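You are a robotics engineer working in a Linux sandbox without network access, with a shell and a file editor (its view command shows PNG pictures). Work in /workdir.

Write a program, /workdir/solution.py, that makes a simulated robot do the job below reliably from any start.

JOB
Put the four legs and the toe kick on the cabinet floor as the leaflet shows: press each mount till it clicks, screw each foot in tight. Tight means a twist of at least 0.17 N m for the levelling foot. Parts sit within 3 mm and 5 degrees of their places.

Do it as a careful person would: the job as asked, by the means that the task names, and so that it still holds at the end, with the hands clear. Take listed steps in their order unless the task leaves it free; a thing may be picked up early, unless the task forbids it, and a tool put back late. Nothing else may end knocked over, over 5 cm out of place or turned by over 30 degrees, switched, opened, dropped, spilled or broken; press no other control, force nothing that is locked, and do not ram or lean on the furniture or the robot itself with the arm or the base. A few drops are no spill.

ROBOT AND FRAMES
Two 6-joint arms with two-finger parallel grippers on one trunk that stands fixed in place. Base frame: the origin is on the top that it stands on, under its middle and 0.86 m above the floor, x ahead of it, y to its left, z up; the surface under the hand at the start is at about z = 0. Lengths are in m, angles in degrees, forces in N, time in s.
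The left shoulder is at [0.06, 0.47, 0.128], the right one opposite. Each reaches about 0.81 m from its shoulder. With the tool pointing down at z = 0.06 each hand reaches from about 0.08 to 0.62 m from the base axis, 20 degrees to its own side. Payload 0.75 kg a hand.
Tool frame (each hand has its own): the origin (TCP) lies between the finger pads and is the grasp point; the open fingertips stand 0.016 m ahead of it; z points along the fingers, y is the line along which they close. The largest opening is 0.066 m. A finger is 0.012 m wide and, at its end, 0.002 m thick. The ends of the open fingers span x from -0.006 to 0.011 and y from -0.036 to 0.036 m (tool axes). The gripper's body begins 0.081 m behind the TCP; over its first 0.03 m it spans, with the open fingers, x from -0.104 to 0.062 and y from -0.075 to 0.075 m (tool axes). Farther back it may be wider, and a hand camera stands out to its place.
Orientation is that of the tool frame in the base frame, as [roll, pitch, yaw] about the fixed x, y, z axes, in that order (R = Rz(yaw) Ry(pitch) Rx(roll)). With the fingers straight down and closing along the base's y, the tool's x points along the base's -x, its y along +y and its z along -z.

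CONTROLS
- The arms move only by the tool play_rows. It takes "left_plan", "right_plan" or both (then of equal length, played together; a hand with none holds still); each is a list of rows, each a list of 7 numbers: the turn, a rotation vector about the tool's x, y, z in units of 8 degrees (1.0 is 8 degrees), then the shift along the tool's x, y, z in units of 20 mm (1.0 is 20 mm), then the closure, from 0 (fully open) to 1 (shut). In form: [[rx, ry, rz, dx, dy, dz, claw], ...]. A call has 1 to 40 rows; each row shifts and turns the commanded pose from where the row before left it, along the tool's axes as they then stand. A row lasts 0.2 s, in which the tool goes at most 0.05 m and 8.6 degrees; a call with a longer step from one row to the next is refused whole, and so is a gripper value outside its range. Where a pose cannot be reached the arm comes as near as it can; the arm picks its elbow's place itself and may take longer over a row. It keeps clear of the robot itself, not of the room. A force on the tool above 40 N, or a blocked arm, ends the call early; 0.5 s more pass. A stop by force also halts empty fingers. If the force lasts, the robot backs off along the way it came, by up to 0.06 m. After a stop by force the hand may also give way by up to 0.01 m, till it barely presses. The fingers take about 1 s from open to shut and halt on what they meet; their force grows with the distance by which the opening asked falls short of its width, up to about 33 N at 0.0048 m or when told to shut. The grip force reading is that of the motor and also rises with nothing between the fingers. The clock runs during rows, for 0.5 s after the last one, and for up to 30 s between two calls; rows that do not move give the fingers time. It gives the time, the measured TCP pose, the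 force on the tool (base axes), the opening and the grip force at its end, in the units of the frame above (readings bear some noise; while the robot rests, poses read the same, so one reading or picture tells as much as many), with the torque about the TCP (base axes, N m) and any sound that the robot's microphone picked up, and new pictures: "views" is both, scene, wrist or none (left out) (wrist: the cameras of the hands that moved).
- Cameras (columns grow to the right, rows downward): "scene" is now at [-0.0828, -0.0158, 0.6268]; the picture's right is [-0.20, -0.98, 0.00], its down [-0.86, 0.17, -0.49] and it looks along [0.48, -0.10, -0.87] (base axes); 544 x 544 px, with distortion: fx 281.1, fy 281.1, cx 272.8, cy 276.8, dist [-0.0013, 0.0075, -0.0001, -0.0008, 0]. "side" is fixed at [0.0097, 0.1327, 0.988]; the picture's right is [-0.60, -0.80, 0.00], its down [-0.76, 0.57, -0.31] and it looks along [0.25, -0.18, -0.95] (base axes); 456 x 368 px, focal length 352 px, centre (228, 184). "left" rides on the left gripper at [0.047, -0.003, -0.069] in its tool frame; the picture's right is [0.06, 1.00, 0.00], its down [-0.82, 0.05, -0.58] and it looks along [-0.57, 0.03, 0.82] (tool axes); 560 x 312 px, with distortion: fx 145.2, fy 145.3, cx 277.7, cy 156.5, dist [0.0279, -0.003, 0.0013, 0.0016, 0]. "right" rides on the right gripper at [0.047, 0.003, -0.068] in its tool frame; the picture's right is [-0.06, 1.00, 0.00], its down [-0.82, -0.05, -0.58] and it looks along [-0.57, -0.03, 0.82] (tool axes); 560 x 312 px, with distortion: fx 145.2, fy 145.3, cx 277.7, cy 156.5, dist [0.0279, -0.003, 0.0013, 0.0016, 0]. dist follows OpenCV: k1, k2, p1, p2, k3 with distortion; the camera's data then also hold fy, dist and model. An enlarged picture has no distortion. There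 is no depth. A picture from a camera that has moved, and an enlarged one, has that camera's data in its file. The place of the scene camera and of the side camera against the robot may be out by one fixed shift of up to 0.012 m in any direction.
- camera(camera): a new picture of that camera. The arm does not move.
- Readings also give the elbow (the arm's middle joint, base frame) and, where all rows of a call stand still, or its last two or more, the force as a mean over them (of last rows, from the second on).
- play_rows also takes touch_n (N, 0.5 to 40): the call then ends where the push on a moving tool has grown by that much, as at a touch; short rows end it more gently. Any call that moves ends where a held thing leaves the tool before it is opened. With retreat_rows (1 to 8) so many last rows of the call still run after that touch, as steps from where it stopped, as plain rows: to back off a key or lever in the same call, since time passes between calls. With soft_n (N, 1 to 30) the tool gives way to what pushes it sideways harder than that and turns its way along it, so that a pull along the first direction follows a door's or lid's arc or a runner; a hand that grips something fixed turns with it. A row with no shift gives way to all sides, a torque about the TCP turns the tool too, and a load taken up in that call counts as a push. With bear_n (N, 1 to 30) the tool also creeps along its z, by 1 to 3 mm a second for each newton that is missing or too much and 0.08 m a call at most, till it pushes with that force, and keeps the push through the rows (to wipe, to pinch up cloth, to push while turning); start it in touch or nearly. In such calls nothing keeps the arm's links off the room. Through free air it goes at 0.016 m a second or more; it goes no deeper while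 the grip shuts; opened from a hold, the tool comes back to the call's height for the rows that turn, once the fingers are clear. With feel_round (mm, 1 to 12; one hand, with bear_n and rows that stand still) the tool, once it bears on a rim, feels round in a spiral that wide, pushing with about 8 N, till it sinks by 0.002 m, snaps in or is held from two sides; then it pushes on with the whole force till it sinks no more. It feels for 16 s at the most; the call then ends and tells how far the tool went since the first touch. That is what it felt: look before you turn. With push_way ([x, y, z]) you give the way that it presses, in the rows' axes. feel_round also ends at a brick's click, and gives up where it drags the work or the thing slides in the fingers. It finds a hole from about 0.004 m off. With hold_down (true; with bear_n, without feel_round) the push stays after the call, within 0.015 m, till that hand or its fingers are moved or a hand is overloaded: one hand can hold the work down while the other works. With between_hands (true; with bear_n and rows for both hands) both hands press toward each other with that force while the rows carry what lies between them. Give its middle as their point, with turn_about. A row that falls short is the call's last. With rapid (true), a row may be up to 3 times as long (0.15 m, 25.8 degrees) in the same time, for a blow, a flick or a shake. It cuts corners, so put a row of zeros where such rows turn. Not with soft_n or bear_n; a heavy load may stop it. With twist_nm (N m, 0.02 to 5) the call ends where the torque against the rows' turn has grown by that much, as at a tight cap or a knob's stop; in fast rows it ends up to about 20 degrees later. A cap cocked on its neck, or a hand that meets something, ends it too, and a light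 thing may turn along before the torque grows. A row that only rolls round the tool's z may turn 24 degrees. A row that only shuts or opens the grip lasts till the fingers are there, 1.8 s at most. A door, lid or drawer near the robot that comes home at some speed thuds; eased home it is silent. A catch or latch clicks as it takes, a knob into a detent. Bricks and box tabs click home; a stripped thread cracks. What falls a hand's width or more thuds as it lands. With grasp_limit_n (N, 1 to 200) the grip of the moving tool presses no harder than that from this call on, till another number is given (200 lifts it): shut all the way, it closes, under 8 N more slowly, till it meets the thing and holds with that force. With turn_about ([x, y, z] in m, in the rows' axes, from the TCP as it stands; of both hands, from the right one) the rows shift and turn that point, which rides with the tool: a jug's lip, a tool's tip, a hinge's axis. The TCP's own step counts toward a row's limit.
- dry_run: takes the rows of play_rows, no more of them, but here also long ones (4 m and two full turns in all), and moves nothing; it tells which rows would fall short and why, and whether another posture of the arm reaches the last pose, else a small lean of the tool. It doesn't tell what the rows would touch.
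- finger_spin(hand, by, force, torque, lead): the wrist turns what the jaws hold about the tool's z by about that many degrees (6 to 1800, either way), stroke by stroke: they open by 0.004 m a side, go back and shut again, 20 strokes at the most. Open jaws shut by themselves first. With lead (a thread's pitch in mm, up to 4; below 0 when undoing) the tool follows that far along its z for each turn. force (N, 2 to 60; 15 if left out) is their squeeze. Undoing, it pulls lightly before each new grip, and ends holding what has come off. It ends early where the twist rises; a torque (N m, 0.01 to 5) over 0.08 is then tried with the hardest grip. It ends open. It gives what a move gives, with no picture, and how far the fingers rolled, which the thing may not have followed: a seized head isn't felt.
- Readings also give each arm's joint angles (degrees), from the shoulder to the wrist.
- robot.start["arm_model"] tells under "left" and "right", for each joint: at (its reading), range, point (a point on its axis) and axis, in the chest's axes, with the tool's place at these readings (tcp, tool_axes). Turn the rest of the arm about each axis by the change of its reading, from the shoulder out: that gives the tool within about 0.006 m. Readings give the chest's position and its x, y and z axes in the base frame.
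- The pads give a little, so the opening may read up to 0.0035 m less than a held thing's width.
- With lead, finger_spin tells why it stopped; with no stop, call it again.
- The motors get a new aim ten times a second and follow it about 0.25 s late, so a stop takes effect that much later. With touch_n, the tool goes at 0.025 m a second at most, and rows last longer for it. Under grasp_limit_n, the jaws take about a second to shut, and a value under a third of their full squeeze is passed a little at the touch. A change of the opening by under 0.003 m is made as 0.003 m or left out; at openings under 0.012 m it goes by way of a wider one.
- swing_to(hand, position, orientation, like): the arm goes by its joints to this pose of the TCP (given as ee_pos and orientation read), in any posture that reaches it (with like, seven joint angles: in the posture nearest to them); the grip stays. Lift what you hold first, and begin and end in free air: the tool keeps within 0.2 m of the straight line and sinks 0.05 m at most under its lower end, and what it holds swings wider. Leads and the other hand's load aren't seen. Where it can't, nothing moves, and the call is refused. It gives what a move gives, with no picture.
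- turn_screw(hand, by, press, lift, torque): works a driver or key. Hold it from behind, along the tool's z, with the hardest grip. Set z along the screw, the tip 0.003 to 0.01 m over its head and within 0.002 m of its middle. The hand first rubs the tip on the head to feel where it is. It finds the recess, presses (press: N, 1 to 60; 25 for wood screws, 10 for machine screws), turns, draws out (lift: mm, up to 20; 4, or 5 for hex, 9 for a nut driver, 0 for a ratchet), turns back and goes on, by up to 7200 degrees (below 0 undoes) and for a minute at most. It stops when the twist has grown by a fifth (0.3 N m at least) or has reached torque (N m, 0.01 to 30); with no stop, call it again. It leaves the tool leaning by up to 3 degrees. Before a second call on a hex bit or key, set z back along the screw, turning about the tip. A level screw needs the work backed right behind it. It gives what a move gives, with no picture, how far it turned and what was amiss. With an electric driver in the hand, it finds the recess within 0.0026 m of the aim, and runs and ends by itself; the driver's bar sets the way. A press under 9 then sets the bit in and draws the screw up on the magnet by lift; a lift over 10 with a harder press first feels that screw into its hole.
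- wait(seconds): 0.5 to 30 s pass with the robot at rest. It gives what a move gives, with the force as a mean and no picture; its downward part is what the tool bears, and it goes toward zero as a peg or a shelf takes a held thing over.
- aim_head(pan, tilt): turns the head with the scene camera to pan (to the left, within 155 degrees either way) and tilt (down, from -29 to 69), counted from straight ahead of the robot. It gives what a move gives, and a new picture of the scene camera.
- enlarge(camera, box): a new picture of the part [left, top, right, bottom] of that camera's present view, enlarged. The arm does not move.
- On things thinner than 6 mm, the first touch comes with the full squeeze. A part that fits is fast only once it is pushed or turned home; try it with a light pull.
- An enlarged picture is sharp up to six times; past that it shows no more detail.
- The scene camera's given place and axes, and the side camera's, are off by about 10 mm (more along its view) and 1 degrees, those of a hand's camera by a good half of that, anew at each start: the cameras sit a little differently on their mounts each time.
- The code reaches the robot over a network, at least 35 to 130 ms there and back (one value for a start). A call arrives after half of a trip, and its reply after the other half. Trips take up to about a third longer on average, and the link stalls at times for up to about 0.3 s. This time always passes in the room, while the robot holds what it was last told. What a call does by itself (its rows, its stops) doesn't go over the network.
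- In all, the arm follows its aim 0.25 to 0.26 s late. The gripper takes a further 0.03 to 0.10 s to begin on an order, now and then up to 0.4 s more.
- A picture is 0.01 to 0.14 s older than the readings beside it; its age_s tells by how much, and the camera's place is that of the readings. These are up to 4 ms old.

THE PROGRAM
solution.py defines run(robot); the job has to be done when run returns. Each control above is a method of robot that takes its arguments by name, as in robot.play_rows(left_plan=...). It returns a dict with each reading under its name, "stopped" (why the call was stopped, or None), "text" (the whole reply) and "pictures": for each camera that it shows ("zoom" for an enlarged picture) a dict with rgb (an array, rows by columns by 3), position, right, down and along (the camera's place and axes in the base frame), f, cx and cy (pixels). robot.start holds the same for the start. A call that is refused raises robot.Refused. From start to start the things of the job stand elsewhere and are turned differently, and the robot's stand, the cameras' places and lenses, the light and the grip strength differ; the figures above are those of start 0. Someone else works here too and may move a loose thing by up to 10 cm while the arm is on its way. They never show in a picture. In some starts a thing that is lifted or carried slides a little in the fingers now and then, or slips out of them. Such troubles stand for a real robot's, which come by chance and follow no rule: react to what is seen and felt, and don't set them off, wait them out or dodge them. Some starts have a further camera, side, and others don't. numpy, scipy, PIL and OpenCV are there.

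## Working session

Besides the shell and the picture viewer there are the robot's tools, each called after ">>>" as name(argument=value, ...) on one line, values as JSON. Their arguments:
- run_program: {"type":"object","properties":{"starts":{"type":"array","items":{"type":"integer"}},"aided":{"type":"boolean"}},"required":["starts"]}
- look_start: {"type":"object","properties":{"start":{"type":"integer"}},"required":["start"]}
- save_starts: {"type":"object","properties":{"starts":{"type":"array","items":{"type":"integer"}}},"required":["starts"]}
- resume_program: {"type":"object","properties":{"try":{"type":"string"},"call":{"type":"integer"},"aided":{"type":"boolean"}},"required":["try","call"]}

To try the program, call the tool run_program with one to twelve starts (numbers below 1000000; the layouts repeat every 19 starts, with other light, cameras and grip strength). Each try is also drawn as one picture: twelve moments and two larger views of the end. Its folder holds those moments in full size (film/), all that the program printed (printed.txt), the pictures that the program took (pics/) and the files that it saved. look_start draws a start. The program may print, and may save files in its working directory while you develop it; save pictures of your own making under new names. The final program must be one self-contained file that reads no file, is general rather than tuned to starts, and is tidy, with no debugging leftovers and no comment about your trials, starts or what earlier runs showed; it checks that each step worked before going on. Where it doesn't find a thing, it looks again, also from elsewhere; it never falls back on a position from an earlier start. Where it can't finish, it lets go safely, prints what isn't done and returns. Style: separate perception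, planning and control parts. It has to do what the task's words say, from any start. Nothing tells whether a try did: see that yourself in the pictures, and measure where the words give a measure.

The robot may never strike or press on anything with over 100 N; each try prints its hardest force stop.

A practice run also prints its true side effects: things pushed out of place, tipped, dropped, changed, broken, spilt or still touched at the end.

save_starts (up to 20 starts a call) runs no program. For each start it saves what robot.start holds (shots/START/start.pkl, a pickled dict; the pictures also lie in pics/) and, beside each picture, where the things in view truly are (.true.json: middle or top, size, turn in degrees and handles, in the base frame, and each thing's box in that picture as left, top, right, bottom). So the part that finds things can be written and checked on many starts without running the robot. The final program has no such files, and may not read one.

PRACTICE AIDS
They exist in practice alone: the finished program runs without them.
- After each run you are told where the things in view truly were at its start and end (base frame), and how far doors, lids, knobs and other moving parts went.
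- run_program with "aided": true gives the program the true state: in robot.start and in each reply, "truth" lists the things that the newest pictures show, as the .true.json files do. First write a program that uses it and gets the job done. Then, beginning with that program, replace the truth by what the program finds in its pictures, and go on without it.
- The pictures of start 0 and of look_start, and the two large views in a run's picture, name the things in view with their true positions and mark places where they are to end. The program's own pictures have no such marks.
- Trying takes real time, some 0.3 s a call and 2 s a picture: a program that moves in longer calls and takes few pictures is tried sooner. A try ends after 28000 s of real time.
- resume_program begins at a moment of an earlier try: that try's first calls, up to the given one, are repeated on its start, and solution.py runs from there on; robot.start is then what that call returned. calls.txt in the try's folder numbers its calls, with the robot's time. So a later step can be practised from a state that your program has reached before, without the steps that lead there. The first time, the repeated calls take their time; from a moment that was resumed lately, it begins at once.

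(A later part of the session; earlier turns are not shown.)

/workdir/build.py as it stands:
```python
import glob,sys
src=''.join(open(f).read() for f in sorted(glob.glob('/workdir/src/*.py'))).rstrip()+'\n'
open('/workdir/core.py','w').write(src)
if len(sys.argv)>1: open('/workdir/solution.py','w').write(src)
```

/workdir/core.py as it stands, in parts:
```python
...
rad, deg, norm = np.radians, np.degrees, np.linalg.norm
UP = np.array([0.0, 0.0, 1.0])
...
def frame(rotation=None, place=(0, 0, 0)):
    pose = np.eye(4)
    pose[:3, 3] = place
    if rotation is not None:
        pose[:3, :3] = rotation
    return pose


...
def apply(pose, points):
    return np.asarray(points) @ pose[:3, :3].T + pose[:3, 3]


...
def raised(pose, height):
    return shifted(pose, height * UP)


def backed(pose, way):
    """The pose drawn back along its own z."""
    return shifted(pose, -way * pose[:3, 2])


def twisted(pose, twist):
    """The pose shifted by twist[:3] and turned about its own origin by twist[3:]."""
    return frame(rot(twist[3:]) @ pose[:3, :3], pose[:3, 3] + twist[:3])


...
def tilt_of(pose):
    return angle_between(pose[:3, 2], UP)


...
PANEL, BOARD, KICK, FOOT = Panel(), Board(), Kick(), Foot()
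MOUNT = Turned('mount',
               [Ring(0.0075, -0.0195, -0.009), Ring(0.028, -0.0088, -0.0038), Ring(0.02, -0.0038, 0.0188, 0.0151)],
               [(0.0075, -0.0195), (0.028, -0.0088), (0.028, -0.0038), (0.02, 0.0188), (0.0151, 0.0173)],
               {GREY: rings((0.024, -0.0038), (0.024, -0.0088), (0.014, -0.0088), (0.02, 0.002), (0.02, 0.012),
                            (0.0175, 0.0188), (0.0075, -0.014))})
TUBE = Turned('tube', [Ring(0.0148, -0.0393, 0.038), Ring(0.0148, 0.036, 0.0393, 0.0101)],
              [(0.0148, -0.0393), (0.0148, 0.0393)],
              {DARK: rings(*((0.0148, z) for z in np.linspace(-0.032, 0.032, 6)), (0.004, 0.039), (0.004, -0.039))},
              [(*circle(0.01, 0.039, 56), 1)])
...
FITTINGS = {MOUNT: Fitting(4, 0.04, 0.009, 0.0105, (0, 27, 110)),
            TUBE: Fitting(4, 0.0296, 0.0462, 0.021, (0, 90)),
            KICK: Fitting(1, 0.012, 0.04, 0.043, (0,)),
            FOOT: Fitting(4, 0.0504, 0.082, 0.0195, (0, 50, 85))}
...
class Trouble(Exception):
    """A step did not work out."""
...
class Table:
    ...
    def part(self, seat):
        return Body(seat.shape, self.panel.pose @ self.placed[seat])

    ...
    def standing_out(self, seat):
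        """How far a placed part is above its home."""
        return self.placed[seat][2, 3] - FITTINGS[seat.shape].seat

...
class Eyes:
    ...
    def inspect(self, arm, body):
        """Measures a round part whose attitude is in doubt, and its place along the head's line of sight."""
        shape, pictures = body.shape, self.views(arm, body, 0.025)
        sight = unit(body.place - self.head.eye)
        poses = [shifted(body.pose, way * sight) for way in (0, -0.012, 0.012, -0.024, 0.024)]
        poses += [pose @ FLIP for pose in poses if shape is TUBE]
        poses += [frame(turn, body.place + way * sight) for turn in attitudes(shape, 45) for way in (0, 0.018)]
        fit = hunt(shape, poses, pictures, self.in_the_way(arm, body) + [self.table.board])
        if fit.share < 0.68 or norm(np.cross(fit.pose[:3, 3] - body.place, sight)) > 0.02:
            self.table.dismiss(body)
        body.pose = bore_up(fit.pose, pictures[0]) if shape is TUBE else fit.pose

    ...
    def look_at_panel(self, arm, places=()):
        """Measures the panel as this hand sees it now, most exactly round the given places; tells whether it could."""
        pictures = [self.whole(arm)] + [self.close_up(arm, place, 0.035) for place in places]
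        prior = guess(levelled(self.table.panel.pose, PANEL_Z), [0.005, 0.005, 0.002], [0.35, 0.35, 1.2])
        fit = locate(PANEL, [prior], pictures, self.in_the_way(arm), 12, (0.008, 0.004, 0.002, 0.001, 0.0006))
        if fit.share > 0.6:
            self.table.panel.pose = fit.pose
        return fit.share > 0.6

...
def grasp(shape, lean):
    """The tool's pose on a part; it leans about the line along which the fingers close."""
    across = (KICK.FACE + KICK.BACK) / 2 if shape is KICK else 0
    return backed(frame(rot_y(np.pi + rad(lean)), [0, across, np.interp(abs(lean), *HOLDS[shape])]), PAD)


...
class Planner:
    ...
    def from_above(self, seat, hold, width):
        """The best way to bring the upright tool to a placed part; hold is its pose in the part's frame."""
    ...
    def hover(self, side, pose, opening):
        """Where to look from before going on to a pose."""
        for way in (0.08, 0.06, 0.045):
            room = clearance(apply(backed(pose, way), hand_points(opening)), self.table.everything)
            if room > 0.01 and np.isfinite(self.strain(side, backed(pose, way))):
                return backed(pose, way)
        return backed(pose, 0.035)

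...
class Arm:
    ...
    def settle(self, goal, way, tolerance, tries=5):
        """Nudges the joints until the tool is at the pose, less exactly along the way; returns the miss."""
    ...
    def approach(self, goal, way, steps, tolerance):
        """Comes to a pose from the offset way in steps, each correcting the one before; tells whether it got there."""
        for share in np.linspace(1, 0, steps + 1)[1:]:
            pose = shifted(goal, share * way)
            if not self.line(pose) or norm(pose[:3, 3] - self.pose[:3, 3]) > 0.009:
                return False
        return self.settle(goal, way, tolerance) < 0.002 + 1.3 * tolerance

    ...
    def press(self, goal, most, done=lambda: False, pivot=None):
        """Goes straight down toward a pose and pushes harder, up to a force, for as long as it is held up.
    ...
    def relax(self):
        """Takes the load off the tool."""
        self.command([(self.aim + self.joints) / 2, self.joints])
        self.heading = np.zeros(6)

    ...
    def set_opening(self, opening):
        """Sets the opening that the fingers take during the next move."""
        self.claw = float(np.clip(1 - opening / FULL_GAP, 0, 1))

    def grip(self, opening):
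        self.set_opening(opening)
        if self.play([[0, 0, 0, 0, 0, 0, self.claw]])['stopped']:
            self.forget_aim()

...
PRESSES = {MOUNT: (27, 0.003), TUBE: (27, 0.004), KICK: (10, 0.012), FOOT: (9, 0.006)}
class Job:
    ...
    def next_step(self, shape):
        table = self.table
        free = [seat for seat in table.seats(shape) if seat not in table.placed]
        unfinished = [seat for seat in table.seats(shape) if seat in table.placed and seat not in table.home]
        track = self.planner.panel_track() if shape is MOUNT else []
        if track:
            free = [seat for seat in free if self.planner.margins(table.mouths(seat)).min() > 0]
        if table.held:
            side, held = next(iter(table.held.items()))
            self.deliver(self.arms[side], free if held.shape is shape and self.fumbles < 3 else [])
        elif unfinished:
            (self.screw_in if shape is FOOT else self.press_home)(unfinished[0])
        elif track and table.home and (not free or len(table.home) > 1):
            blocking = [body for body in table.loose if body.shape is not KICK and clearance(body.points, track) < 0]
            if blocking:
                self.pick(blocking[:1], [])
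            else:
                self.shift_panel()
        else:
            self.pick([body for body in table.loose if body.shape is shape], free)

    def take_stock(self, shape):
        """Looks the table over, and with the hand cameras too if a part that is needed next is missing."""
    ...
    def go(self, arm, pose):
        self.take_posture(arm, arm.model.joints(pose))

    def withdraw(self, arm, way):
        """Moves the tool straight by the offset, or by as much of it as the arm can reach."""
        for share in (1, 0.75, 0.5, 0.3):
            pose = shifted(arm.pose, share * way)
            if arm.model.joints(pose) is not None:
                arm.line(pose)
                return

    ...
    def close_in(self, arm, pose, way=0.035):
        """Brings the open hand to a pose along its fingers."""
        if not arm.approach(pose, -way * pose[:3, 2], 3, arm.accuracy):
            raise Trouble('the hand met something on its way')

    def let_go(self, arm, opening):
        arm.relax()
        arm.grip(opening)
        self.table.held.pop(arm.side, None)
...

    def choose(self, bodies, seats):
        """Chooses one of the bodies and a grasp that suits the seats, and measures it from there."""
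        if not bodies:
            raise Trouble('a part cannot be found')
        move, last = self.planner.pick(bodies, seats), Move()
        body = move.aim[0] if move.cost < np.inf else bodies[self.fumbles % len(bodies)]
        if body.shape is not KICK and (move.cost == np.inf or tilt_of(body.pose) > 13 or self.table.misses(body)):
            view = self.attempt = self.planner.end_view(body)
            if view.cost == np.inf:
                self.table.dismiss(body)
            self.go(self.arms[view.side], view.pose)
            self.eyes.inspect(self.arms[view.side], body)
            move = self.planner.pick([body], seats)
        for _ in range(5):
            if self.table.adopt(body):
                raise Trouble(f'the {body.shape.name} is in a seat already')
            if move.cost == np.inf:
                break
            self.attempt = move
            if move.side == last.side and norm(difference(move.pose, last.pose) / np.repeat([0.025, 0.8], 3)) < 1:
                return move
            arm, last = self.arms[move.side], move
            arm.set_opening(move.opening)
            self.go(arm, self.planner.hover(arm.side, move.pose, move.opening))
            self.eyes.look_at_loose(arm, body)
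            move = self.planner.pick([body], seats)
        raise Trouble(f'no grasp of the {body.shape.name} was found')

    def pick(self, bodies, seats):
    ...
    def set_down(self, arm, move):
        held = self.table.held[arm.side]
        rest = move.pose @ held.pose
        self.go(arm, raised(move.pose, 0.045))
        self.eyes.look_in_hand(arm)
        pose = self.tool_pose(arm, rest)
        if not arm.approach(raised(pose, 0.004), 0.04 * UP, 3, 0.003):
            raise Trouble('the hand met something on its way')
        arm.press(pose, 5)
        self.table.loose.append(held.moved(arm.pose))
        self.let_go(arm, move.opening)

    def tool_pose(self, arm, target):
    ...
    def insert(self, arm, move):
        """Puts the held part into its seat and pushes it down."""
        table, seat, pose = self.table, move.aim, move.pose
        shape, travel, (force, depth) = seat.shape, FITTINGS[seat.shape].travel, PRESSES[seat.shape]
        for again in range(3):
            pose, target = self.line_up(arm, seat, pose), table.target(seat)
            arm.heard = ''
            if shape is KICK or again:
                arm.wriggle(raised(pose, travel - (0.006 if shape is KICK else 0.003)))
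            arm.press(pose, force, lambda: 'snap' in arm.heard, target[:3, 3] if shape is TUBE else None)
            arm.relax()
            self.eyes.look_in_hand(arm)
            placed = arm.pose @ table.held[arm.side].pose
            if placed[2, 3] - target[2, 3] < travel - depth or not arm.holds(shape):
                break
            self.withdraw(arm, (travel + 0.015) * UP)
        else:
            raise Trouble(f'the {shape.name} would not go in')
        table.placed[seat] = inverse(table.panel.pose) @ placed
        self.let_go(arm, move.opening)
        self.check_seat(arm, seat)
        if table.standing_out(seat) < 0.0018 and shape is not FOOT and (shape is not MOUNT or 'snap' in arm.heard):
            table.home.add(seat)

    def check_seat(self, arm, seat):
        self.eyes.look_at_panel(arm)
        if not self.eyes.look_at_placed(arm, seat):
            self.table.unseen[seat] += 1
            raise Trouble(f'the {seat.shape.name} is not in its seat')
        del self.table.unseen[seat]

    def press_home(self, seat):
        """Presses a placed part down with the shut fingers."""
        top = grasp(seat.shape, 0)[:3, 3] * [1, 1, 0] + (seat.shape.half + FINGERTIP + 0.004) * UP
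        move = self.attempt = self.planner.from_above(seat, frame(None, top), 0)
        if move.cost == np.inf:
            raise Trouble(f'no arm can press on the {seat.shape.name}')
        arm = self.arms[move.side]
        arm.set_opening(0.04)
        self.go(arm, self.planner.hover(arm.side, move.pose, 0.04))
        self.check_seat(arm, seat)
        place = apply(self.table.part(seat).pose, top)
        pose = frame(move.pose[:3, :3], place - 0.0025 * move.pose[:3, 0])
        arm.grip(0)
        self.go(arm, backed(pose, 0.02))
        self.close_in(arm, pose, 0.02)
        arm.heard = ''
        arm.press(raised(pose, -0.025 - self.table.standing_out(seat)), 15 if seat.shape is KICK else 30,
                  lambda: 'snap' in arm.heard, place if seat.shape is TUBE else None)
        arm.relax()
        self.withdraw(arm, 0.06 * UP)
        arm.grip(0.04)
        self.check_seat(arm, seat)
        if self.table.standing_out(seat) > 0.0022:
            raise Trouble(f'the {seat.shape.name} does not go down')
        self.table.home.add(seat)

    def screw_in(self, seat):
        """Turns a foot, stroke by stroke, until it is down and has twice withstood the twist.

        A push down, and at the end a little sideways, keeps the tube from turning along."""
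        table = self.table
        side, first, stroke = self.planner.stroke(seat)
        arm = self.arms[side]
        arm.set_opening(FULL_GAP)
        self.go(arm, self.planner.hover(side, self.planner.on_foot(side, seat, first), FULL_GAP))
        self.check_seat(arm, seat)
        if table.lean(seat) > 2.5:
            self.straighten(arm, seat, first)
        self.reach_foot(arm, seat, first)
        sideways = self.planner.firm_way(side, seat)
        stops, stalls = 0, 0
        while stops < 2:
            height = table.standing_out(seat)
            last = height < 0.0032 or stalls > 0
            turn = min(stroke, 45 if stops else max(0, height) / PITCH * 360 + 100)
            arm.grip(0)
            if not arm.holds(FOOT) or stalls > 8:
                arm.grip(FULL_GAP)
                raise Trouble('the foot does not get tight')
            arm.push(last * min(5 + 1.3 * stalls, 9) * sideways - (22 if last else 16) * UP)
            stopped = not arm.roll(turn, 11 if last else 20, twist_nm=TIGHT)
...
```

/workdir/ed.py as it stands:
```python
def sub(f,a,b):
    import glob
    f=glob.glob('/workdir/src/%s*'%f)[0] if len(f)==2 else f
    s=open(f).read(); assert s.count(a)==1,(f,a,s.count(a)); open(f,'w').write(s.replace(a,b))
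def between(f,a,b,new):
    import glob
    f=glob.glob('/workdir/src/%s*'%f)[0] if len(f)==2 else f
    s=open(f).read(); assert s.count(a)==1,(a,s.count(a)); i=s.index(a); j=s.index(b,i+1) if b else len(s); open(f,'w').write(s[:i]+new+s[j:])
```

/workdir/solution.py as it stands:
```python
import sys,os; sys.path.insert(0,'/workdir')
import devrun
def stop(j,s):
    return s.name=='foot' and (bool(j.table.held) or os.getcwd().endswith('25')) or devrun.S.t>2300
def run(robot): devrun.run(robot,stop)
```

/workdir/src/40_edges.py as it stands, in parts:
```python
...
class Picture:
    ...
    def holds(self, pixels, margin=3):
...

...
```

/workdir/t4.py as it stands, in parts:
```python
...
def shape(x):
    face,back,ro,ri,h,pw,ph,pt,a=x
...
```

```bash
cd /workdir && cat src/40_edges.py src/50_finding.py
```

```text
# ----------------------------------------------------------------------------
# Perception: pictures and fitting shapes to their edges
# ----------------------------------------------------------------------------

def camera_pose(data):
    u, _, v = np.linalg.svd(np.column_stack([data['right'], data['down'], data['along']]))
    return frame(u @ v, data['position'])


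class Picture:
    """A picture without distortion and the pose that it was taken from."""

    def __init__(self, data, pose=None):
        self.rgb = np.asarray(data['rgb'])
        self.smooth = cv2.GaussianBlur(self.rgb.astype(np.float32), (0, 0), 0.9)
        self.size = np.array(self.rgb.shape[1::-1])
        self.focal = data['f']
        self.centre = np.array([data['cx'], data['cy']]) - 0.5
        self.pose = camera_pose(data) if pose is None else pose
        self.grain = max(0.3, 0.55 * np.percentile(norm(np.diff(self.smooth[::4, ::2], axis=1), axis=2), 35))

    @property
    def eye(self):
        return self.pose[:3, 3]

    def local(self, points):
        return (points - self.eye) @ self.pose[:3, :3]

    def project(self, points):
        local = self.local(points)
        return self.centre + self.focal * local[..., :2] / np.maximum(local[..., 2:], 1e-3)

    def holds(self, pixels, margin=3):
        return ((pixels > margin) & (pixels < self.size - 1 - margin)).all(-1)

    def rays(self, pixels):
        flat = (np.asarray(pixels, float) - self.centre) / self.focal
        return np.concatenate([flat, np.ones(flat.shape[:-1] + (1,))], -1) @ self.pose[:3, :3].T

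    def on_level(self, pixels, z):
        rays = self.rays(pixels)
        return self.eye + rays * (z - self.eye[2]) / rays[..., 2:]

    def colours(self, pixels):
        grid = pixels.reshape(len(pixels), -1, 2).astype(np.float32)
        found = cv2.remap(self.smooth, grid, None, cv2.INTER_LINEAR, borderMode=cv2.BORDER_REPLICATE)
        return found.reshape(pixels.shape[:-1] + (3,))

    def edges_near(self, points, tangents, signs, reach, length):
        """Finds the edge next to each point, within reach pixels, and how far it stands out of the grain.

        A sign of 1 asks for an edge that is darker to the left of the tangent."""
        pixels = self.project(points)
        along = unit(self.project(points + 1e-4 * tangents) - pixels)
        across = np.c_[-along[:, 1], along[:, 0]]
        steps, spans = np.arange(-reach - 2, reach + 3), np.linspace(-length, length, 3 if length < 2 else 5)
        profile = self.colours(pixels[:, None, None] + steps[None, :, None, None] * across[:, None, None]
                               + spans[None, None, :, None] * along[:, None, None]).mean(2)
        slope = (profile[:, 2:] - profile[:, :-2]) / 2
        strength = np.where(slope.sum(2) * signs[:, None] < 0, 0, norm(slope, axis=2))
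        contrast = strength / np.sqrt(profile[:, 1:-1].mean(2) + 8)
        before, here, after = contrast[:, :-2], contrast[:, 1:-1], contrast[:, 2:]
        offsets = steps[2:-2] + 0.5 * (before - after) / np.minimum(before - 2 * here + after, -1e-6)
        merit = np.where((here >= before) & (here > after),
                         np.sqrt(here) * np.exp(-0.5 * (offsets / (0.8 * reach + 0.5)) ** 2), 0)
        rows, best = np.arange(len(points)), merit.argmax(1)
        found = merit[rows, best] > 0
        return (pixels + across * np.where(found, offsets[rows, best], 0)[:, None], across,
                strength[rows, best + 1] * found / self.grain)


def stitch(wide, tiles, focal):
    """Joins enlarged pictures into one, each brought to the brightness of the wide picture."""
    corners = np.array([(np.array([u, v]) - tile.centre) * focal / tile.focal
                        for tile in tiles for u, v in ((0, 0), tile.size - 1)])
    centre, size = -corners.min(0), np.ptp(corners, axis=0).astype(int)

    def resampled(picture, values, border):
        scale = focal / picture.focal
        warp = np.c_[scale * np.eye(2), centre - scale * picture.centre]
        return cv2.warpAffine(values, warp, tuple(int(n) for n in size), borderMode=border)

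    coarse = resampled(wide, wide.rgb.astype(np.float32), cv2.BORDER_REPLICATE)
    total, weights = coarse * 1e-4, np.full(coarse.shape[:2], 1e-4, np.float32)
    for tile in tiles:
        fine = resampled(tile, tile.rgb.astype(np.float32), cv2.BORDER_REPLICATE)
        ramps = [np.minimum(np.arange(n), np.arange(n)[::-1]).clip(0, 20) / 20 for n in tile.size[::-1]]
        weight = resampled(tile, np.outer(*ramps).astype(np.float32), cv2.BORDER_CONSTANT)
        fair = (weight > 0.5) & (fine.max(2) < 240) & (coarse.min(2) > 25) & (fine.min(2) > 25)
        gain = np.median(coarse[fair] / fine[fair], 0) if fair.sum() > 100 else 1
        total += fine * gain * weight[..., None]
        weights += weight
    rgb = (total / weights[..., None]).clip(0, 255).astype(np.uint8)
    return Picture({'rgb': rgb, 'f': focal, 'cx': centre[0] + 0.5, 'cy': centre[1] + 0.5}, wide.pose)


TRUST = 0.1
Guess = namedtuple('Guess', 'pose spread')
Fit = namedtuple('Fit', 'pose share count')


def guess(pose, shifts, turns, pivot=None):
    """A pose that may be off by shifts along, and turns (degrees) about, the axes of a pivot."""
    pivot = frame(None, pose[:3, 3]) if pivot is None else pivot
    axes, lever, turns = pivot[:3, :3], pose[:3, 3] - pivot[:3, 3], rad(turns)
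    return Guess(pose, np.block([[axes * shifts, np.cross(axes.T, lever).T * turns], [np.zeros((3, 3)), axes * turns]]))


def find_edges(shape, pose, picture, reach, occluders):
    """Pairs the edge points of a shape that are in sight with edges of the picture, within a reach in metres.

    Signs of less than one are only hints for a wide search."""
    points, tangents, signs = shape.edges(apply(inverse(pose), picture.eye))
    signs = signs if reach > 0.002 else np.trunc(signs)
    world = apply(pose, points)
    seen = picture.holds(picture.project(world)) & (picture.local(world)[:, 2] > 0.02)
    seen[seen] = ~hidden(world[seen], picture.eye, occluders)
    if seen.sum() < 3:
        return None
    world, tangents = world[seen], tangents[seen] @ pose[:3, :3].T
    scale = picture.focal / np.median(picture.local(world)[:, 2])
    pixels, across, strength = picture.edges_near(
        world, tangents, signs[seen], int(np.clip(reach * scale, 2, 60)), np.clip(0.0012 * scale, 1.5, 4))
    breadth = norm(np.cross(tangents, unit(world - picture.eye)), axis=1)
    return picture, points[seen], pixels, across, breadth, np.clip((strength - 1.6) / 3, 0, 1), max(0.25 * reach * scale, 0.35)


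def fit_pose(shape, prior, pictures, reaches, occluders=(), start=None):
    """Moves a shape from a guess until its edges lie on those in the pictures, sought within each reach in turn."""
    pose, firmness = prior.pose if start is None else start, np.linalg.inv(prior.spread @ prior.spread.T)
    for reach in reaches:
        matches = list(filter(None, (find_edges(shape, pose, picture, reach, occluders) for picture in pictures)))
        if not matches:
            return Fit(prior.pose, 0.0, 0)
        for _ in range(4):
            normal, pull = firmness, -firmness @ difference(pose, prior.pose)
            count = sought = 0
            for picture, points, pixels, across, breadth, weight, sigma in matches:
                world = apply(pose, points)
                local = picture.local(world)
                miss = ((picture.project(world) - pixels) * across).sum(1) / sigma
                gradient = np.c_[across, -(across * local[:, :2]).sum(1) / local[:, 2]]
                gradient = gradient @ picture.pose[:3, :3].T * picture.focal / (local[:, 2:] * sigma)
                jacobian = np.c_[gradient, np.cross(world - pose[:3, 3], gradient)]
                trust = TRUST * breadth * weight / (1 + (miss / 1.5) ** 2) ** 2
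                normal = normal + jacobian.T @ (jacobian * trust[:, None])
                pull = pull - jacobian.T @ (trust * miss)
                count, sought = count + breadth @ ((abs(miss) < 2.5) & (weight > 0.3)), sought + breadth.sum()
            pose = twisted(pose, np.linalg.solve(normal, pull))
    return Fit(pose, count / sought, count)


def locate(shape, guesses, pictures, occluders, tries, reaches=(0.005, 0.003, 0.0015, 0.0008)):
    """The best of several fits that begin scattered round the guesses."""
    occluders = [body for body in occluders if any(
        body.hides(apply(guesses[0].pose, shape.points), picture.eye).any() for picture in pictures)]
    scatter = np.random.default_rng(0).normal(size=(tries, 6))
    scatter[0] = 0
    best, best_merit = Fit(guesses[0].pose, 0.0, 0), 0
    for k, draw in enumerate(scatter):
        for prior in guesses:
            fit = fit_pose(shape, prior, pictures, reaches, occluders, twisted(prior.pose, prior.spread @ draw))
            surprise = norm(np.linalg.solve(prior.spread, difference(fit.pose, prior.pose)))
            merit = fit.share * fit.count ** 0.5 * np.exp(-0.004 * surprise ** 2)
            if merit > best_merit:
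                best, best_merit = fit, merit
        if best.share > 0.92 - 0.015 * k:
            break
    return best


def hunt(shape, poses, pictures, occluders):
    """The best fit to be found from rough poses: round after round, the best few are shaken and fitted again."""
    random, fits = np.random.default_rng(0), []
    for _ in range(10):
        fits += [fit_pose(shape, guess(pose, 0.012, 20), pictures, (0.008, 0.005, 0.003, 0.0015, 0.0008), occluders)
                 for pose in poses]
        fits.sort(key=lambda fit: -fit.share * fit.count ** 0.5)
        if fits[0].share > 0.76:
            break
        poses = [twisted(fits[k].pose, random.normal(size=6) * np.repeat([0.005, 0.25], 3))
                 for k in (0, 0, 1, 2, 4, 7, 11, 16) for _ in range(4)]
    return fits[0]


# ----------------------------------------------------------------------------
# Perception: finding things in a view of the whole table
# ----------------------------------------------------------------------------

# Middle and spread of log brightness, log red/green and log blue/green, measured against white.
PALETTE = {WHITE: ((-0.08, 0.0, 0.0), (0.17, 0.04, 0.045)),
           BLUE: ((-0.9, -0.47, 0.58), (0.4, 0.15, 0.15)),
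           MAT: ((-1.15, -0.11, -0.04), (0.22, 0.05, 0.04)),
           WOOD: ((-0.6, 0.15, -0.32), (0.4, 0.07, 0.1)),
           DARK: ((-2.05, -0.05, 0.05), (0.33, 0.12, 0.12)),
           GREY: ((-0.9, -0.08, 0.075), (0.33, 0.05, 0.04)),
           PALE: ((-0.52, -0.03, 0.02), (0.2, 0.045, 0.05)),
           BLACK: ((-3.0, 0.0, 0.0), (0.5, 0.2, 0.2))}
WORK_AREA = np.array([[0.04, -0.5], [0.68, 0.5]])
DIRECTIONS = 8


def attitudes(shape, step):
    """Ways in which a shape may be turned, about step degrees apart; the first is upright."""
    if shape is KICK:
        return [rot_z(a) @ rot([tilt, 0, 0]) for tilt in rad([0, 45, -90]) for a in rad(np.arange(0, 360, step / 4))]
    return [rot_z(a) @ rot_y(tilt) for tilt in rad(np.arange(0, 181, step))
            for a in np.linspace(0, 2 * np.pi, max(1, round(360 / step * np.sin(tilt))), endpoint=False)]


class Overview:
    """A picture of the table, halved in size and sorted into colours and edge directions."""

    def __init__(self, picture):
        self.picture = picture
        small = picture.smooth[::2, ::2]
        self.size = np.array(small.shape[1::-1])
        near = picture.project(lattice(np.arange(0.1, 0.5, 0.005), np.arange(-0.3, 0.3, 0.005), [PANEL_Z]))
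        samples = picture.colours(near[picture.holds(near)][None])[0]
        white = np.median(samples[samples.min(1) >= np.percentile(samples.min(1), 85)], 0)
        logs = np.log((small + 4) / (white + 4))
        traits = np.dstack([logs.mean(2), logs[..., 0] - logs[..., 1], logs[..., 2] - logs[..., 1]])
        odds = np.array([np.exp(-0.5 * (((traits - np.float32(middle)) / np.float32(spread)) ** 2).sum(2))
                         for middle, spread in PALETTE.values()])
        self.colours = odds / (odds.sum(0) + 0.003)
        self.colours[GREY] += self.colours[PALE]
        self.colours[PALE] = self.colours[GREY] + self.colours[WHITE]
        self.colours[DARK] += self.colours[BLACK]
        slopes = [cv2.Sobel(np.sqrt(small / white), cv2.CV_32F, *order) / 8 for order in ((1, 0), (0, 1))]
        strongest = (slopes[0] ** 2 + slopes[1] ** 2).argmax(2)[..., None]
        across, down = (np.take_along_axis(slope, strongest, 2)[..., 0] for slope in slopes)
        strength, angle = np.minimum(np.hypot(across, down) / 0.035, 1), np.arctan2(down, across)
        edges = [cv2.blur(cv2.dilate(strength * np.cos(angle - k * np.pi / DIRECTIONS) ** 8, np.ones((3, 3))), (3, 3))
                 for k in range(DIRECTIONS)]
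        self.maps = np.array([cv2.dilate(layer, np.ones((2, 2))) for layer in self.colours] + edges, np.float32)

    def pixels(self, points):
        return self.picture.project(points) / 2

    def look_up(self, layers, pixels):
        at = np.clip(np.rint(pixels).astype(int), 0, self.size - 1)
        return self.maps[layers, at[..., 1], at[..., 0]]

    def flat_thing(self, shape, z, yaws):
        """The level pose at which the shape's plan best matches the colours."""
        cell = 0.005
        xs, ys = (np.arange(low - 0.1, high + 0.1, cell) for low, high in WORK_AREA.T)
        pixels = self.pixels(lattice(xs, ys, [z])).reshape(len(xs), len(ys), 2)
        span = np.arange(-70, 71) * cell
        offsets = lattice(span, span, [0]).reshape(len(span), len(span), 3)
        best = (-np.inf, None)
        for yaw in yaws:
            local = offsets @ rot_z(yaw)
            score = sum(cv2.filter2D(self.look_up(colour, pixels), -1, weight, borderType=cv2.BORDER_CONSTANT)
                        for colour, weight in shape.plan(local[..., 0], local[..., 1]).items())
            i, j = np.unravel_index(score.argmax(), score.shape)
            if score[i, j] > best[0]:
                best = score[i, j], frame(rot_z(yaw), [xs[i], ys[j], z])
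        return best[1]

    def places(self, shape, odds):
        """The pixels at which the shape's colours and edges show, the best first."""
        pixels = lattice(np.arange(0, self.size[0], 2), np.arange(0, self.size[1], 2), [0])[:, :2].astype(int)
        places = self.picture.on_level(2 * pixels, MAT_Z + 0.9 * shape.half)
        likely = cv2.blur(sum(self.colours[colour] for colour in shape.skin), (17, 17))[pixels[:, 1], pixels[:, 0]]
        keep = (odds(places) > 0) & (likely > (0.15 if shape is KICK else 0.35))
        pixels, places, scores = pixels[keep], places[keep], np.zeros(keep.sum())
        cells, turns = (places[:, :2] // 0.15) @ [1, 100], attitudes(shape, 22.5)
        for cell in np.unique(cells):
            here = cells == cell
            scores[here] = np.max([self.match(shape, frame(turn, places[here].mean(0)), pixels[here])
                                   for turn in turns], 0)
        found = []
        while len(found) < 40 and scores.max(initial=0) > 0.1:
            found.append(pixels[scores.argmax()])
            scores[norm(places - places[scores.argmax()], axis=1) < 0.022] = 0
        return found

    def guesses(self, shape, pixel):
        """A few different poses, level with the mat, at which the shape matches round the pixel."""
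        pixels = pixel + lattice(np.arange(-7, 8), np.arange(-7, 8), [0])[:, :2].astype(int)
        turns = np.array(attitudes(shape, 15))
        levels = MAT_Z - (shape.points @ turns[:, 2].T).min(0)
        scores = np.array([self.match(shape, frame(turn, self.picture.on_level(2 * pixel, level)), pixels)
                           for turn, level in zip(turns, levels)])
        merit, axes = scores.max(1), turns[:, :, 0 if shape is KICK else 2]
        picks = {0}
        for _ in range(4):
            k = merit.argmax()
            picks.add(k)
            merit *= 1 - 0.04 * (axes @ axes[k] > 0.85)
            merit[k] = 0
        return [frame(turns[k], self.picture.on_level(2 * pixels[scores[k].argmax()], levels[k]))
                for k in picks if scores[k].max() > 0.7 * scores.max()]

    def match(self, shape, pose, pixels):
        """How well the shape, looking as it does at this pose, matches at each of the pixels."""
        pose, edges, (spots, colours) = shape.sketch(pose, self.picture.eye)
        middle, stride = self.pixels(pose[:3, 3]), np.array([1, self.size[0]])

        def mean(layers, points, where):
            offsets = layers * self.size.prod() + np.rint(self.pixels(apply(pose, points)) - middle).astype(int) @ stride
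            return self.maps.take((where @ stride)[:, None] + offsets, mode='clip').mean(1)

        score = np.min([mean(colour, spots[colours == colour], pixels)
                        for colour in shape.skin if (colours == colour).sum() > 3], 0)
        fair = score > 0.35
        if fair.any():
            points, tangents = (values[::2] for values in edges[:2])
            along = self.pixels(apply(pose, points + 1e-4 * tangents)) - self.pixels(apply(pose, points))
            directions = np.rint(np.arctan2(along[:, 0], -along[:, 1]) * DIRECTIONS / np.pi).astype(int) % DIRECTIONS
            score[fair] *= mean(len(PALETTE) + directions, points, pixels[fair]) * (len(points) / 80) ** 0.15
        return score * fair

    def colour_share(self, body, occluders):
        """The share of the body's skin that shows the right colour, and the share that is in sight."""
        spots, colours = body.shape.spots(apply(inverse(body.pose), self.picture.eye))
        spots = apply(body.pose, spots)
        seen = ~hidden(spots, self.picture.eye, occluders)
        right = self.look_up(colours, self.pixels(spots))
        shares = [right[seen & (colours == colour)] for colour in body.shape.skin]
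        return min([share.mean() for share in shares if len(share) > 3], default=0), seen.mean()

    def lacks(self, body, things):
        """Whether a body that should be in sight does not show."""
        others = [thing for thing in things if not thing.same(body)]
        fit = locate(body.shape, [guess(body.pose, 0.0025, 1.5)], [self.picture], others, 10, (0.003, 0.002, 0.0015))
        colour, in_sight = self.colour_share(Body(body.shape, fit.pose), others)
        return in_sight > 0.35 and fit.share * colour < 0.25

    def stands_out(self, body):
        """Near 1 if the body's main colour ends at its outline, less if it goes on all round."""
        pixels = self.pixels(body.points)
        ways = circle(1, 0, 24)[0][:, :2]
        halo = pixels[(pixels @ ways.T).argmax(0)] + 4 * ways
        return min(1, 1.4 - self.look_up(next(iter(body.shape.skin)), halo).mean())


def resting(shape, pose, eye, grounds):
    """The pose, moved along the line of sight to the nearest place where the shape rests on a ground."""
    ray, points = pose[:3, 3] - eye, apply(pose, shape.points)

    def depth(ground, ways):
        return ground.shape.pieces[0].distance(apply(inverse(ground.pose), points + ways[..., None] * ray))

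    landings = []
    for ground in grounds:
        ways = (ground.place[2] - points[:, 2]) / ray[2]
        landings += sorted(ways[depth(ground, ways) < 0.0005])[:1]
    return shifted(pose, ray * min(landings, key=lambda way: abs(way) + sum(
        depth(ground, np.array(way)).min() < -0.005 for ground in grounds)))


def plausibility(body):
    """Most things stand upright, and a tube that neither stands nor lies needs something to lean on."""
    tilt = tilt_of(body.pose)
    if body.shape is TUBE:
        return 1.0 if tilt < 7 else 0.85 if abs(tilt - 90) < 8 else 0.7
    return 1.0 if tilt < (4 if body.shape is KICK else 13) else 0.85


def overlap(body, other):
    """Whether two bodies take up the same room."""
    return (norm(body.place - other.place) < 0.024 or (other.distance(body.points) < -0.001).mean() > 0.12
            or (body.distance(other.points) < -0.001).mean() > 0.12)


class Search:
    """Finds the loose things on and round the board in an overview.

    The clearest are taken first; what they explain or hide is left out of the further search."""

    def __init__(self, overview, table):
        self.overview, self.picture, self.table = overview, overview.picture, table
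        self.known, self.found, self.rated = table.assembly[1:], [], []

    def odds(self, places):
        """How likely a part is to lie at each place: on or near the board, and not on the robot."""
        beyond = (abs(apply(inverse(self.table.board.pose), places)[..., :2]) - BOARD.HALF).max(-1)
        x, y = places[..., 0], places[..., 1]
        possible = (beyond < 0.13) & (np.hypot(x - 0.04, abs(y) - 0.47) > 0.125) & (np.hypot(x - 0.02, y) > 0.07)
        return possible * np.minimum(1, 1.2 - 4 * beyond)

    def missing(self, shape):
        counted = *self.known, *self.found, *self.table.held.values()
        return max(0, FITTINGS[shape].count - sum(body.shape is shape for body in counted))

    def judged(self, shape, pose, reaches=(0.003, 0.003, 0.002, 0.0015)):
        others = self.known + self.found
        pose = pose @ FLIP if shape is TUBE and tilt_of(pose) > 100 else pose
        pose, share, count = fit_pose(shape, guess(pose, [0.02, 0.02, 0.006], 17), [self.picture], reaches, others)
        body = Body(shape, resting(shape, pose, self.picture.eye, self.table.grounds))
        colour, in_sight = self.overview.colour_share(body, others)
        body.quality = (share * colour * (count / 120) ** 0.2 * min(2 * in_sight, 1) * self.overview.stands_out(body)
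                        * plausibility(body) * self.odds(body.place) * 0.85 ** self.table.misses(body))
        return body

    def accept(self, bar):
        while True:
            self.rated = [body for body in self.rated if self.missing(body.shape) and body.quality > 0.2
                          and not any(overlap(body, other) for other in self.known + self.found)]
            best = max(self.rated, key=lambda body: body.quality, default=None)
            if best is None or best.quality < bar:
                return
            self.found.append(best)
            self.rated = [self.judged(body.shape, body.pose, (0.003, 0.0015))
                          if best.hides(body.points, self.picture.eye).any() else body
                          for body in self.rated if not overlap(body, best)]

    def polish(self):
        """Fits the most promising of the doubtful finds again, from a few poses near by."""
        scatter = np.random.default_rng(len(self.rated)).normal(size=(4, 6)) * np.repeat([0.002, 0.1], 3)
        self.rated += [self.judged(body.shape, twisted(body.pose, draw), (0.005, 0.003, 0.002, 0.0015))
                       for body in sorted(self.rated, key=lambda body: -body.quality)[:10] for draw in scatter]

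    def out_of_sight(self, body):
        points = body.points
        seen = ~hidden(points, self.picture.eye, self.known + self.found)
        return (seen & self.picture.holds(self.picture.project(points))).mean() < 0.6

    def run(self, expected):
        """Returns the things found. Expected ones that are out of sight are taken to be still there."""
        self.rated = [self.judged(body.shape, body.pose) for body in expected]
        self.accept(0.38)
        self.found += [body for body in expected if self.missing(body.shape) and self.out_of_sight(body)
                       and not any(overlap(body, other) for other in self.found)]
        queues = {shape: self.overview.places(shape, self.odds) for shape in FITTINGS if self.missing(shape)}
        for batch, bar in ((1, 0.58), (5, 0.48), (14, 0.3)):
            taken = [self.overview.pixels(body.place) for body in self.known + self.found]
            for shape, queue in queues.items():
                queue = [pixel for pixel in queue if all(norm(pixel - other) > 8 for other in taken)]
                count = self.missing(shape) and self.missing(shape) + batch
                self.rated += [self.judged(shape, resting(shape, pose, self.picture.eye, self.table.grounds))
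                               for pixel in queue[:count] for pose in self.overview.guesses(shape, pixel)]
                queues[shape] = queue[count:]
            self.accept(0.58)
            self.polish()
            self.accept(bar)
        return self.found
```

```bash
cd /workdir && cat > e8.py <<'EOF'
from ed import *
sub('40', '''    for _ in range(10):
        fits += [fit_pose''', '''    for k in range(10):
        fits += [fit_pose''')
sub('40', '''        if fits[0].share > 0.76:
            break
        poses = [twisted(fits[k].pose, random.normal(size=6) * np.repeat([0.005, 0.25], 3))
                 for k in (0, 0, 1, 2, 4, 7, 11, 16) for _ in range(4)]''', '''        if fits[0].share > 0.9 - 0.03 * k:
            break
        poses = [twisted(fits[rank].pose, random.normal(size=6) * np.repeat([0.005, 0.25], 3))
                 for rank in (0, 0, 1, 2, 4, 7, 11, 16) for _ in range(4)]''')
sub('55', "if fit.share < 0.68 or norm(", "if fit.share < 0.68 or fit.count < 30 or norm(")
sub('55', '''        if fit.share > 0.6:
            self.table.panel.pose = fit.pose
        return fit.share > 0.6''', '''        if fit.share > 0.54:
            self.table.panel.pose = fit.pose
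        return fit.share > 0.54''')
sub('70', "self.pose[:3, 3]) > 0.009:", "self.pose[:3, 3]) > 0.005 + 4 * self.accuracy:")
sub('80', "            (self.screw_in if shape is FOOT else self.press_home)(unfinished[0])",
 "            {TUBE: self.twist_home, FOOT: self.screw_in}.get(shape, self.press_home)(unfinished[0])")
sub('80', '''        for again in range(3):
            pose, target = self.line_up''', '''        if shape is TUBE:  # A hard push from a leaning tool would wedge it.
            force = np.interp(180 - tilt_of(pose), [25, 40], [force, 12])
        for again in range(3):
            pose, target = self.line_up''')
sub('80', '''        arm.press(raised(pose, -0.025 - self.table.standing_out(seat)), 15 if seat.shape is KICK else 30,
                  lambda: 'snap' in arm.heard, place if seat.shape is TUBE else None)
        arm.relax()
        self.withdraw(arm, 0.06 * UP)
        arm.grip(0.04)
        self.check_seat(arm, seat)
        if self.table.standing_out(seat) > 0.0022:
            raise Trouble(f'the {seat.shape.name} does not go down')
        self.table.home.add(seat)
''', '''        arm.press(raised(pose, -0.025 - self.table.standing_out(seat)), 15 if seat.shape is KICK else 30,
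                  lambda: 'snap' in arm.heard)
        arm.relax()
        self.withdraw(arm, 0.06 * UP)
        arm.grip(0.04)
        self.check_home(arm, seat)

    def grip_placed(self, seat, move):
        """Measures a placed round part and grips it from above; returns the arm."""
        if move.cost == np.inf:
            raise Trouble(f'no arm can reach the {seat.shape.name} in its seat')
        arm, self.attempt = self.arms[move.side], move
        arm.set_opening(move.opening)
        self.go(arm, self.planner.hover(arm.side, move.pose, move.opening))
        self.check_seat(arm, seat)
        pose = frame(move.pose[:3, :3], apply(self.table.part(seat).pose, grasp(seat.shape, 0)[:3, 3]))
        self.go(arm, backed(pose, 0.035))
        self.close_in(arm, pose)
        arm.grip(0)
        if not arm.holds(seat.shape):
            arm.grip(move.opening)
            raise Trouble(f'the fingers missed the {seat.shape.name}')
        return arm

    def twist_home(self, seat):
        """Grips a tube that has stuck on its way down, sets it upright and twists it home."""
        move = self.planner.from_above(seat, grasp(TUBE, 0), FITTINGS[TUBE].width)
        arm, target = self.grip_placed(seat, move), self.table.target(seat)
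        pose = frame(move.pose[:3, :3], target[:3, 3] + grasp(TUBE, 0)[:3, 3])
        arm.settle(raised(pose, arm.pose[2, 3] - pose[2, 3]), UP, 0.0006)
        arm.press(pose, PRESSES[TUBE][0], pivot=target[:3, 3])
        self.let_go(arm, move.opening)
        self.check_home(arm, seat)
''')
sub('80', '''        del self.table.unseen[seat]

''', '''        del self.table.unseen[seat]

    def check_home(self, arm, seat):
        self.check_seat(arm, seat)
        if self.table.standing_out(seat) > 0.0022:
            raise Trouble(f'the {seat.shape.name} does not go down')
        self.table.home.add(seat)

''')
between('80', '''        if move.cost == np.inf:
            raise Trouble('no arm can shift the cabinet floor')''', '''        self.let_go(arm, move.opening)
        self.take_stock(MOUNT)''', '''XXX''') if False else None
sub('80', '''        if move.cost == np.inf:
            raise Trouble('no arm can shift the cabinet floor')
        arm = self.arms[move.side]
        arm.set_opening(move.opening)
        self.go(arm, self.planner.hover(arm.side, move.pose, move.opening))
        self.check_seat(arm, move.aim)
        pose = frame(move.pose[:3, :3], self.table.part(move.aim).place + grasp(MOUNT, 0)[:3, 3])
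        self.go(arm, backed(pose, 0.035))
        self.close_in(arm, pose)
        arm.grip(0)
        for share in (0.25, 0.5, 0.75, 1, 1) if arm.holds(MOUNT) else ():
''', '''        if move.cost == np.inf:
            raise Trouble('no arm can shift the cabinet floor')
        arm = self.grip_placed(move.aim, move)
        pose = arm.pose
        for share in (0.25, 0.5, 0.75, 1, 1):
''')
sub('80', '''        if move.cost == np.inf:
            raise Trouble(f'no arm can reach the {seat.shape.name} in its seat')
        arm, self.attempt''', '''        arm, self.attempt''')
sub('80', '''        move = self.planner.from_above(seat, grasp(TUBE, 0), FITTINGS[TUBE].width)
        arm, target''', '''        move = self.planner.from_above(seat, grasp(TUBE, 0), FITTINGS[TUBE].width)
        if move.cost == np.inf:
            raise Trouble('no arm can reach the tube in its mount')
        arm, target''')
EOF
python e8.py && python build.py && grep -n "press_home" devrun.py; cat solution_dev.py; cat devrun.py
```

```text
78:    for n in 'take_stock calibrate pick straighten work_loose line_up deliver set_down insert check_seat press_home screw_in shift_panel back_off leave let_go close_in withdraw'.split():
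import sys; sys.path.insert(0,'/workdir')
import devrun
def run(robot): devrun.run(robot,lambda j,s: devrun.S.t>2300)
"""dev wrapper: logging, overlays, checkpoints. solution.py = 'from devrun import run'"""
import sys,os,time,pickle,glob,shutil,traceback,io,re
import core
from core import *
from dev import overlay
np.set_printoptions(suppress=True,precision=1,linewidth=250)
SHAPES={'PANEL':PANEL,'BOARD':BOARD,'KICK':KICK,'MOUNT':MOUNT,'TUBE':TUBE,'FOOT':FOOT,'NEIGHBOURS':NEIGHBOURS,'ROOM':ROOM}
class S: n=0; t=0; truth=None; f=None; depth=0; robot=None; job=None; stop=None
def log(*a):
    if S.f: print('%4d %6.1f'%(S.n,S.t),'  '*S.depth+' '.join(str(x) for x in a),file=S.f,flush=True)
class Proxy:
    def __init__(s,r): s.r=r; s.Refused=r.Refused; s.start=r.start
    def __getattr__(s,name):
        def call(**k):
            try: reply=getattr(s.r,name)(**k)
            except s.r.Refused as e: log('REFUSED',name,e); raise
            S.n+=1; S.t=reply.get('time',S.t)
            if reply.get('truth'): S.truth=reply['truth']
            return reply
        return call
class P(pickle.Pickler):
    def persistent_id(s,o):
        for k,v in SHAPES.items():
            if o is v: return k
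        if isinstance(o,Proxy): return 'robot'
        if S.robot is not None and o is S.robot.Refused: return 'refused'
    def reducer_override(s,o):
        if isinstance(o,Picture): return (mkpic,(cv2.imencode('.png',o.rgb)[1],o.focal,o.centre,o.pose))
        return NotImplemented
def mkpic(png,f,c,pose): return Picture(dict(rgb=cv2.imdecode(png,1),f=f,cx=c[0]+.5,cy=c[1]+.5),pose)
class U(pickle.Unpickler):
    def persistent_load(s,k): return S.robot if k=='robot' else (S.robot and S.robot.Refused) if k=='refused' else SHAPES[k]
def dump(o,f): 
    with open(f,'wb') as h: P(h).dump(o)
def load(f): return U(open(f,'rb')).load()
def mm(v): return np.round(np.asarray(v)*1000,1)
def desc(x):
    if isinstance(x,Arm): return x.side
    if isinstance(x,Seat): return '%s%d'%(x.shape.name,x.hole)
    if isinstance(x,Shape): return x.name
    if isinstance(x,Body): return '%s@%s/%d°'%(x.shape.name,mm(x.place).round(),tilt_of(x.pose))
    if isinstance(x,Move): return 'Move(%.1f %s %s %s %s)'%(x.cost,x.side,desc(x.pose),x.opening and round(x.opening*1000),desc(x.aim))
    if isinstance(x,np.ndarray) and x.shape==(4,4): return '%s/%d°/%d'%(mm(x[:3,3]),180-tilt_of(x),deg(yaw_of(x)))
    if isinstance(x,(list,tuple)): return '['+' '.join(desc(y) for y in x)+']'
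    if isinstance(x,float): return '%.4g'%x
    if isinstance(x,np.ndarray): return str(np.round(x,3).tolist())
    return '' if callable(x) else str(x)
def wrap(cls,name,after=None):
    f=getattr(cls,name)
    def g(s,*a,**k):
        log(name,*[desc(x) for x in a],k or ''); S.depth+=1; t=time.process_time()
        try: r=f(s,*a,**k)
        except Trouble as e: log('!! TROUBLE',e); raise
        finally: S.depth-=1
        if after: after(s,r,time.process_time()-t,*a)
        return r
    setattr(cls,name,g)
def truth_of(shape,pose):
    if not S.truth: return ''
    c=apply(pose,[0,.0145,0] if shape is KICK else [0,0,-.009] if shape is PANEL else [0,0,0])
    L=[t for t in S.truth if shape.name in t['name']]
    if not L: return ''
    t=min(L,key=lambda t:norm(c-t['centre'])); return 'TRUE %s tilt %s yaw %s err %s'%(mm(t['centre']),t['tilt'],t['yaw'],mm(c-t['centre']))
_locate=core.locate
def locate(shape,guesses,pictures,occluders,tries,*a):
    t=time.process_time(); fit=_locate(shape,guesses,pictures,occluders,tries,*a); pose,share=fit[:2]; g=guesses[0].pose; d=difference(pose,g); who=sys._getframe(1).f_code.co_name.replace('look_','')
    log('  LOC',who,shape.name,'share %.2f/%d'%fit[1:],'at',mm(pose[:3,3]),'tilt %.1f'%tilt_of(pose),'d',mm(d[:3]),'%.1f°'%angle_between(pose[:3,2],g[:3,2]),'cpu %.1f'%(time.process_time()-t),truth_of(shape,pose))
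    tag='ov/%04d_%s'%(S.n,shape.name.split()[-1])
    if who not in('calibrate','lacks','panel_in'): dump(dict(shape=shape,guesses=guesses,pictures=pictures,who=who,occluders=[b for b in occluders],tries=tries,more=a,pose=pose,share=share,truth=S.truth),tag+'.pkl')
    return fit
_hunt=core.hunt
def hunt(shape,poses,pictures,occluders):
    t=time.process_time(); fit=_hunt(shape,poses,pictures,occluders); pose=fit.pose
    log('  HUNT',shape.name,'share %.2f/%d'%fit[1:],'at',mm(pose[:3,3]),'tilt %.1f'%tilt_of(pose),'d',mm(pose[:3,3]-poses[0][:3,3]),'cpu %.1f'%(time.process_time()-t),truth_of(shape,pose))
    dump(dict(shape=shape,guesses=poses,pictures=pictures,who='hunt',occluders=list(occluders),pose=pose,share=fit.share,truth=S.truth),'ov/%04d_%s.pkl'%(S.n,shape.name)); return fit
def install():
    core.locate=locate; core.hunt=hunt
    for n in 'take_stock calibrate pick straighten work_loose line_up deliver set_down insert check_seat press_home screw_in shift_panel back_off leave let_go close_in withdraw'.split():
        if hasattr(Job,n): wrap(Job,n)
    for n in 'pick put from_above stroke end_view'.split():
        f=getattr(Planner,n)
        def g(s,*a,f=f,n=n):
            t=time.process_time(); r=f(s,*a); log('  plan',n,desc(r),'cpu %.1f'%(time.process_time()-t)); return r
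        setattr(Planner,n,g)
    for n in 'press relax push grip approach wriggle'.split(): wrap(Arm,n)
    play=Arm.play
    def p(s,rows,**o):
        r=play(s,rows,**o); T=s.pose
        log('  .',s.side[0],len(rows),mm(T[:3,3]),'%.1f°'%(180-tilt_of(T)),'q6 %.0f'%deg(s.joints[5]),'F',np.array(s.reading('ft_force')),'tz',s.reading('wrist_torque')[2],'gap %.1f'%(s.gap*1000),r['stopped'] or '',r.get('heard','') or '',*[k for k in r if 'out of reach' in k]); return r
    Arm.play=p
    cal=Kinematics.calibrate
    def c(s,sg):
        m=cal(s,sg); log('CAL miss',mm(m),'off',deg(s.offsets),'shift',mm(s.shift),'cam',mm(s.camera[:3,3])); return m
    Kinematics.calibrate=c
    srun=Search.run
    def sr(s,exp):
        t=time.process_time(); f=srun(s,exp); log('SEARCH cpu %.1f'%(time.process_time()-t),'panel',desc(s.table.panel.pose),truth_of(PANEL,s.table.panel.pose))
        for b in f: log('   ',desc(b),'q %.2f'%getattr(b,'quality',-1),truth_of(b.shape,b.pose))
        cv2.imwrite('ov/%04d_survey.jpg'%S.n,overlay(s.picture,f+s.known+s.table.grounds[:2],scale=1,gamma=.8)[...,::-1]); dump(dict(picture=s.picture,table=s.table,expected=exp,truth=S.truth),'ov/%04d_survey.pkl'%S.n); return f
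    Search.run=sr
    lk=Overview.lacks
    def lacks(s,body,things):
        others=[t for t in things if not t.same(body)]; fit=fit_pose(body.shape,guess(body.pose,.002,2),[s.picture],(.003,.002,.0015),others)
        r=lk(s,body,things); log('   SEAT',desc(body),'share %.2f'%fit.share,'colour %.2f sight %.2f'%s.colour_share(Body(body.shape,fit.pose),others),'LACKS'*int(r)); return r
    Overview.lacks=lacks
    nx=Job.next_step
    def n(s,shape):
        log('== STEP',shape.name,'home',len(s.table.home),'placed',len(s.table.placed))
        R={h:a.reply for h,a in s.arms.items()}
        for a in s.arms.values(): a.reply={k:v for k,v in a.reply.items() if k not in('pictures',)}
        dump(dict(job=s,n=S.n,t=S.t,shape=shape),'ck/%04d.pkl'%S.n)
        if S.stop and S.stop(s,shape): raise KeyboardInterrupt
        return nx(s,shape)
    Job.next_step=n
def run(robot,stop=None):
    os.makedirs('ov',exist_ok=True); os.makedirs('ck',exist_ok=True); shutil.copy('/workdir/core.py','core_used.py')
    S.f=open('log.txt','w'); S.robot=Proxy(robot); S.stop=stop; install(); S.t=robot.start['time']
    try:
        if S.t<.01: job=Job(S.robot)
        else:
            k=os.getcwd().split('_')[-1]; job=None
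            for f in sorted(glob.glob('/workdir/runs/*_%s/log.txt'%k),reverse=True):
                for l in open(f):
                    if '== STEP' in l and -.16<S.t-float(l.split()[1])<.9 and job is None:
                        D=load(os.path.dirname(f)+'/ck/%04d.pkl'%int(l.split()[0]))
                        if all(norm(np.array(a.reading('ee_pos'))-robot.start[h+'_ee_pos'])<.03 for h,a in D['job'].arms.items()): job=D['job']; S.n=D['n']; log('resumed from',f,[mm(np.array(a.reading('ee_pos'))-robot.start[h+'_ee_pos']) for h,a in job.arms.items()])
            job.failures=Trouble,robot.Refused; job.fumbles=0
        S.job=job; job.run()
    except KeyboardInterrupt: print('dev stop')
    except Exception: log(traceback.format_exc()); print(traceback.format_exc()[-600:])
    log('END cpu %.0f'%time.process_time())
```

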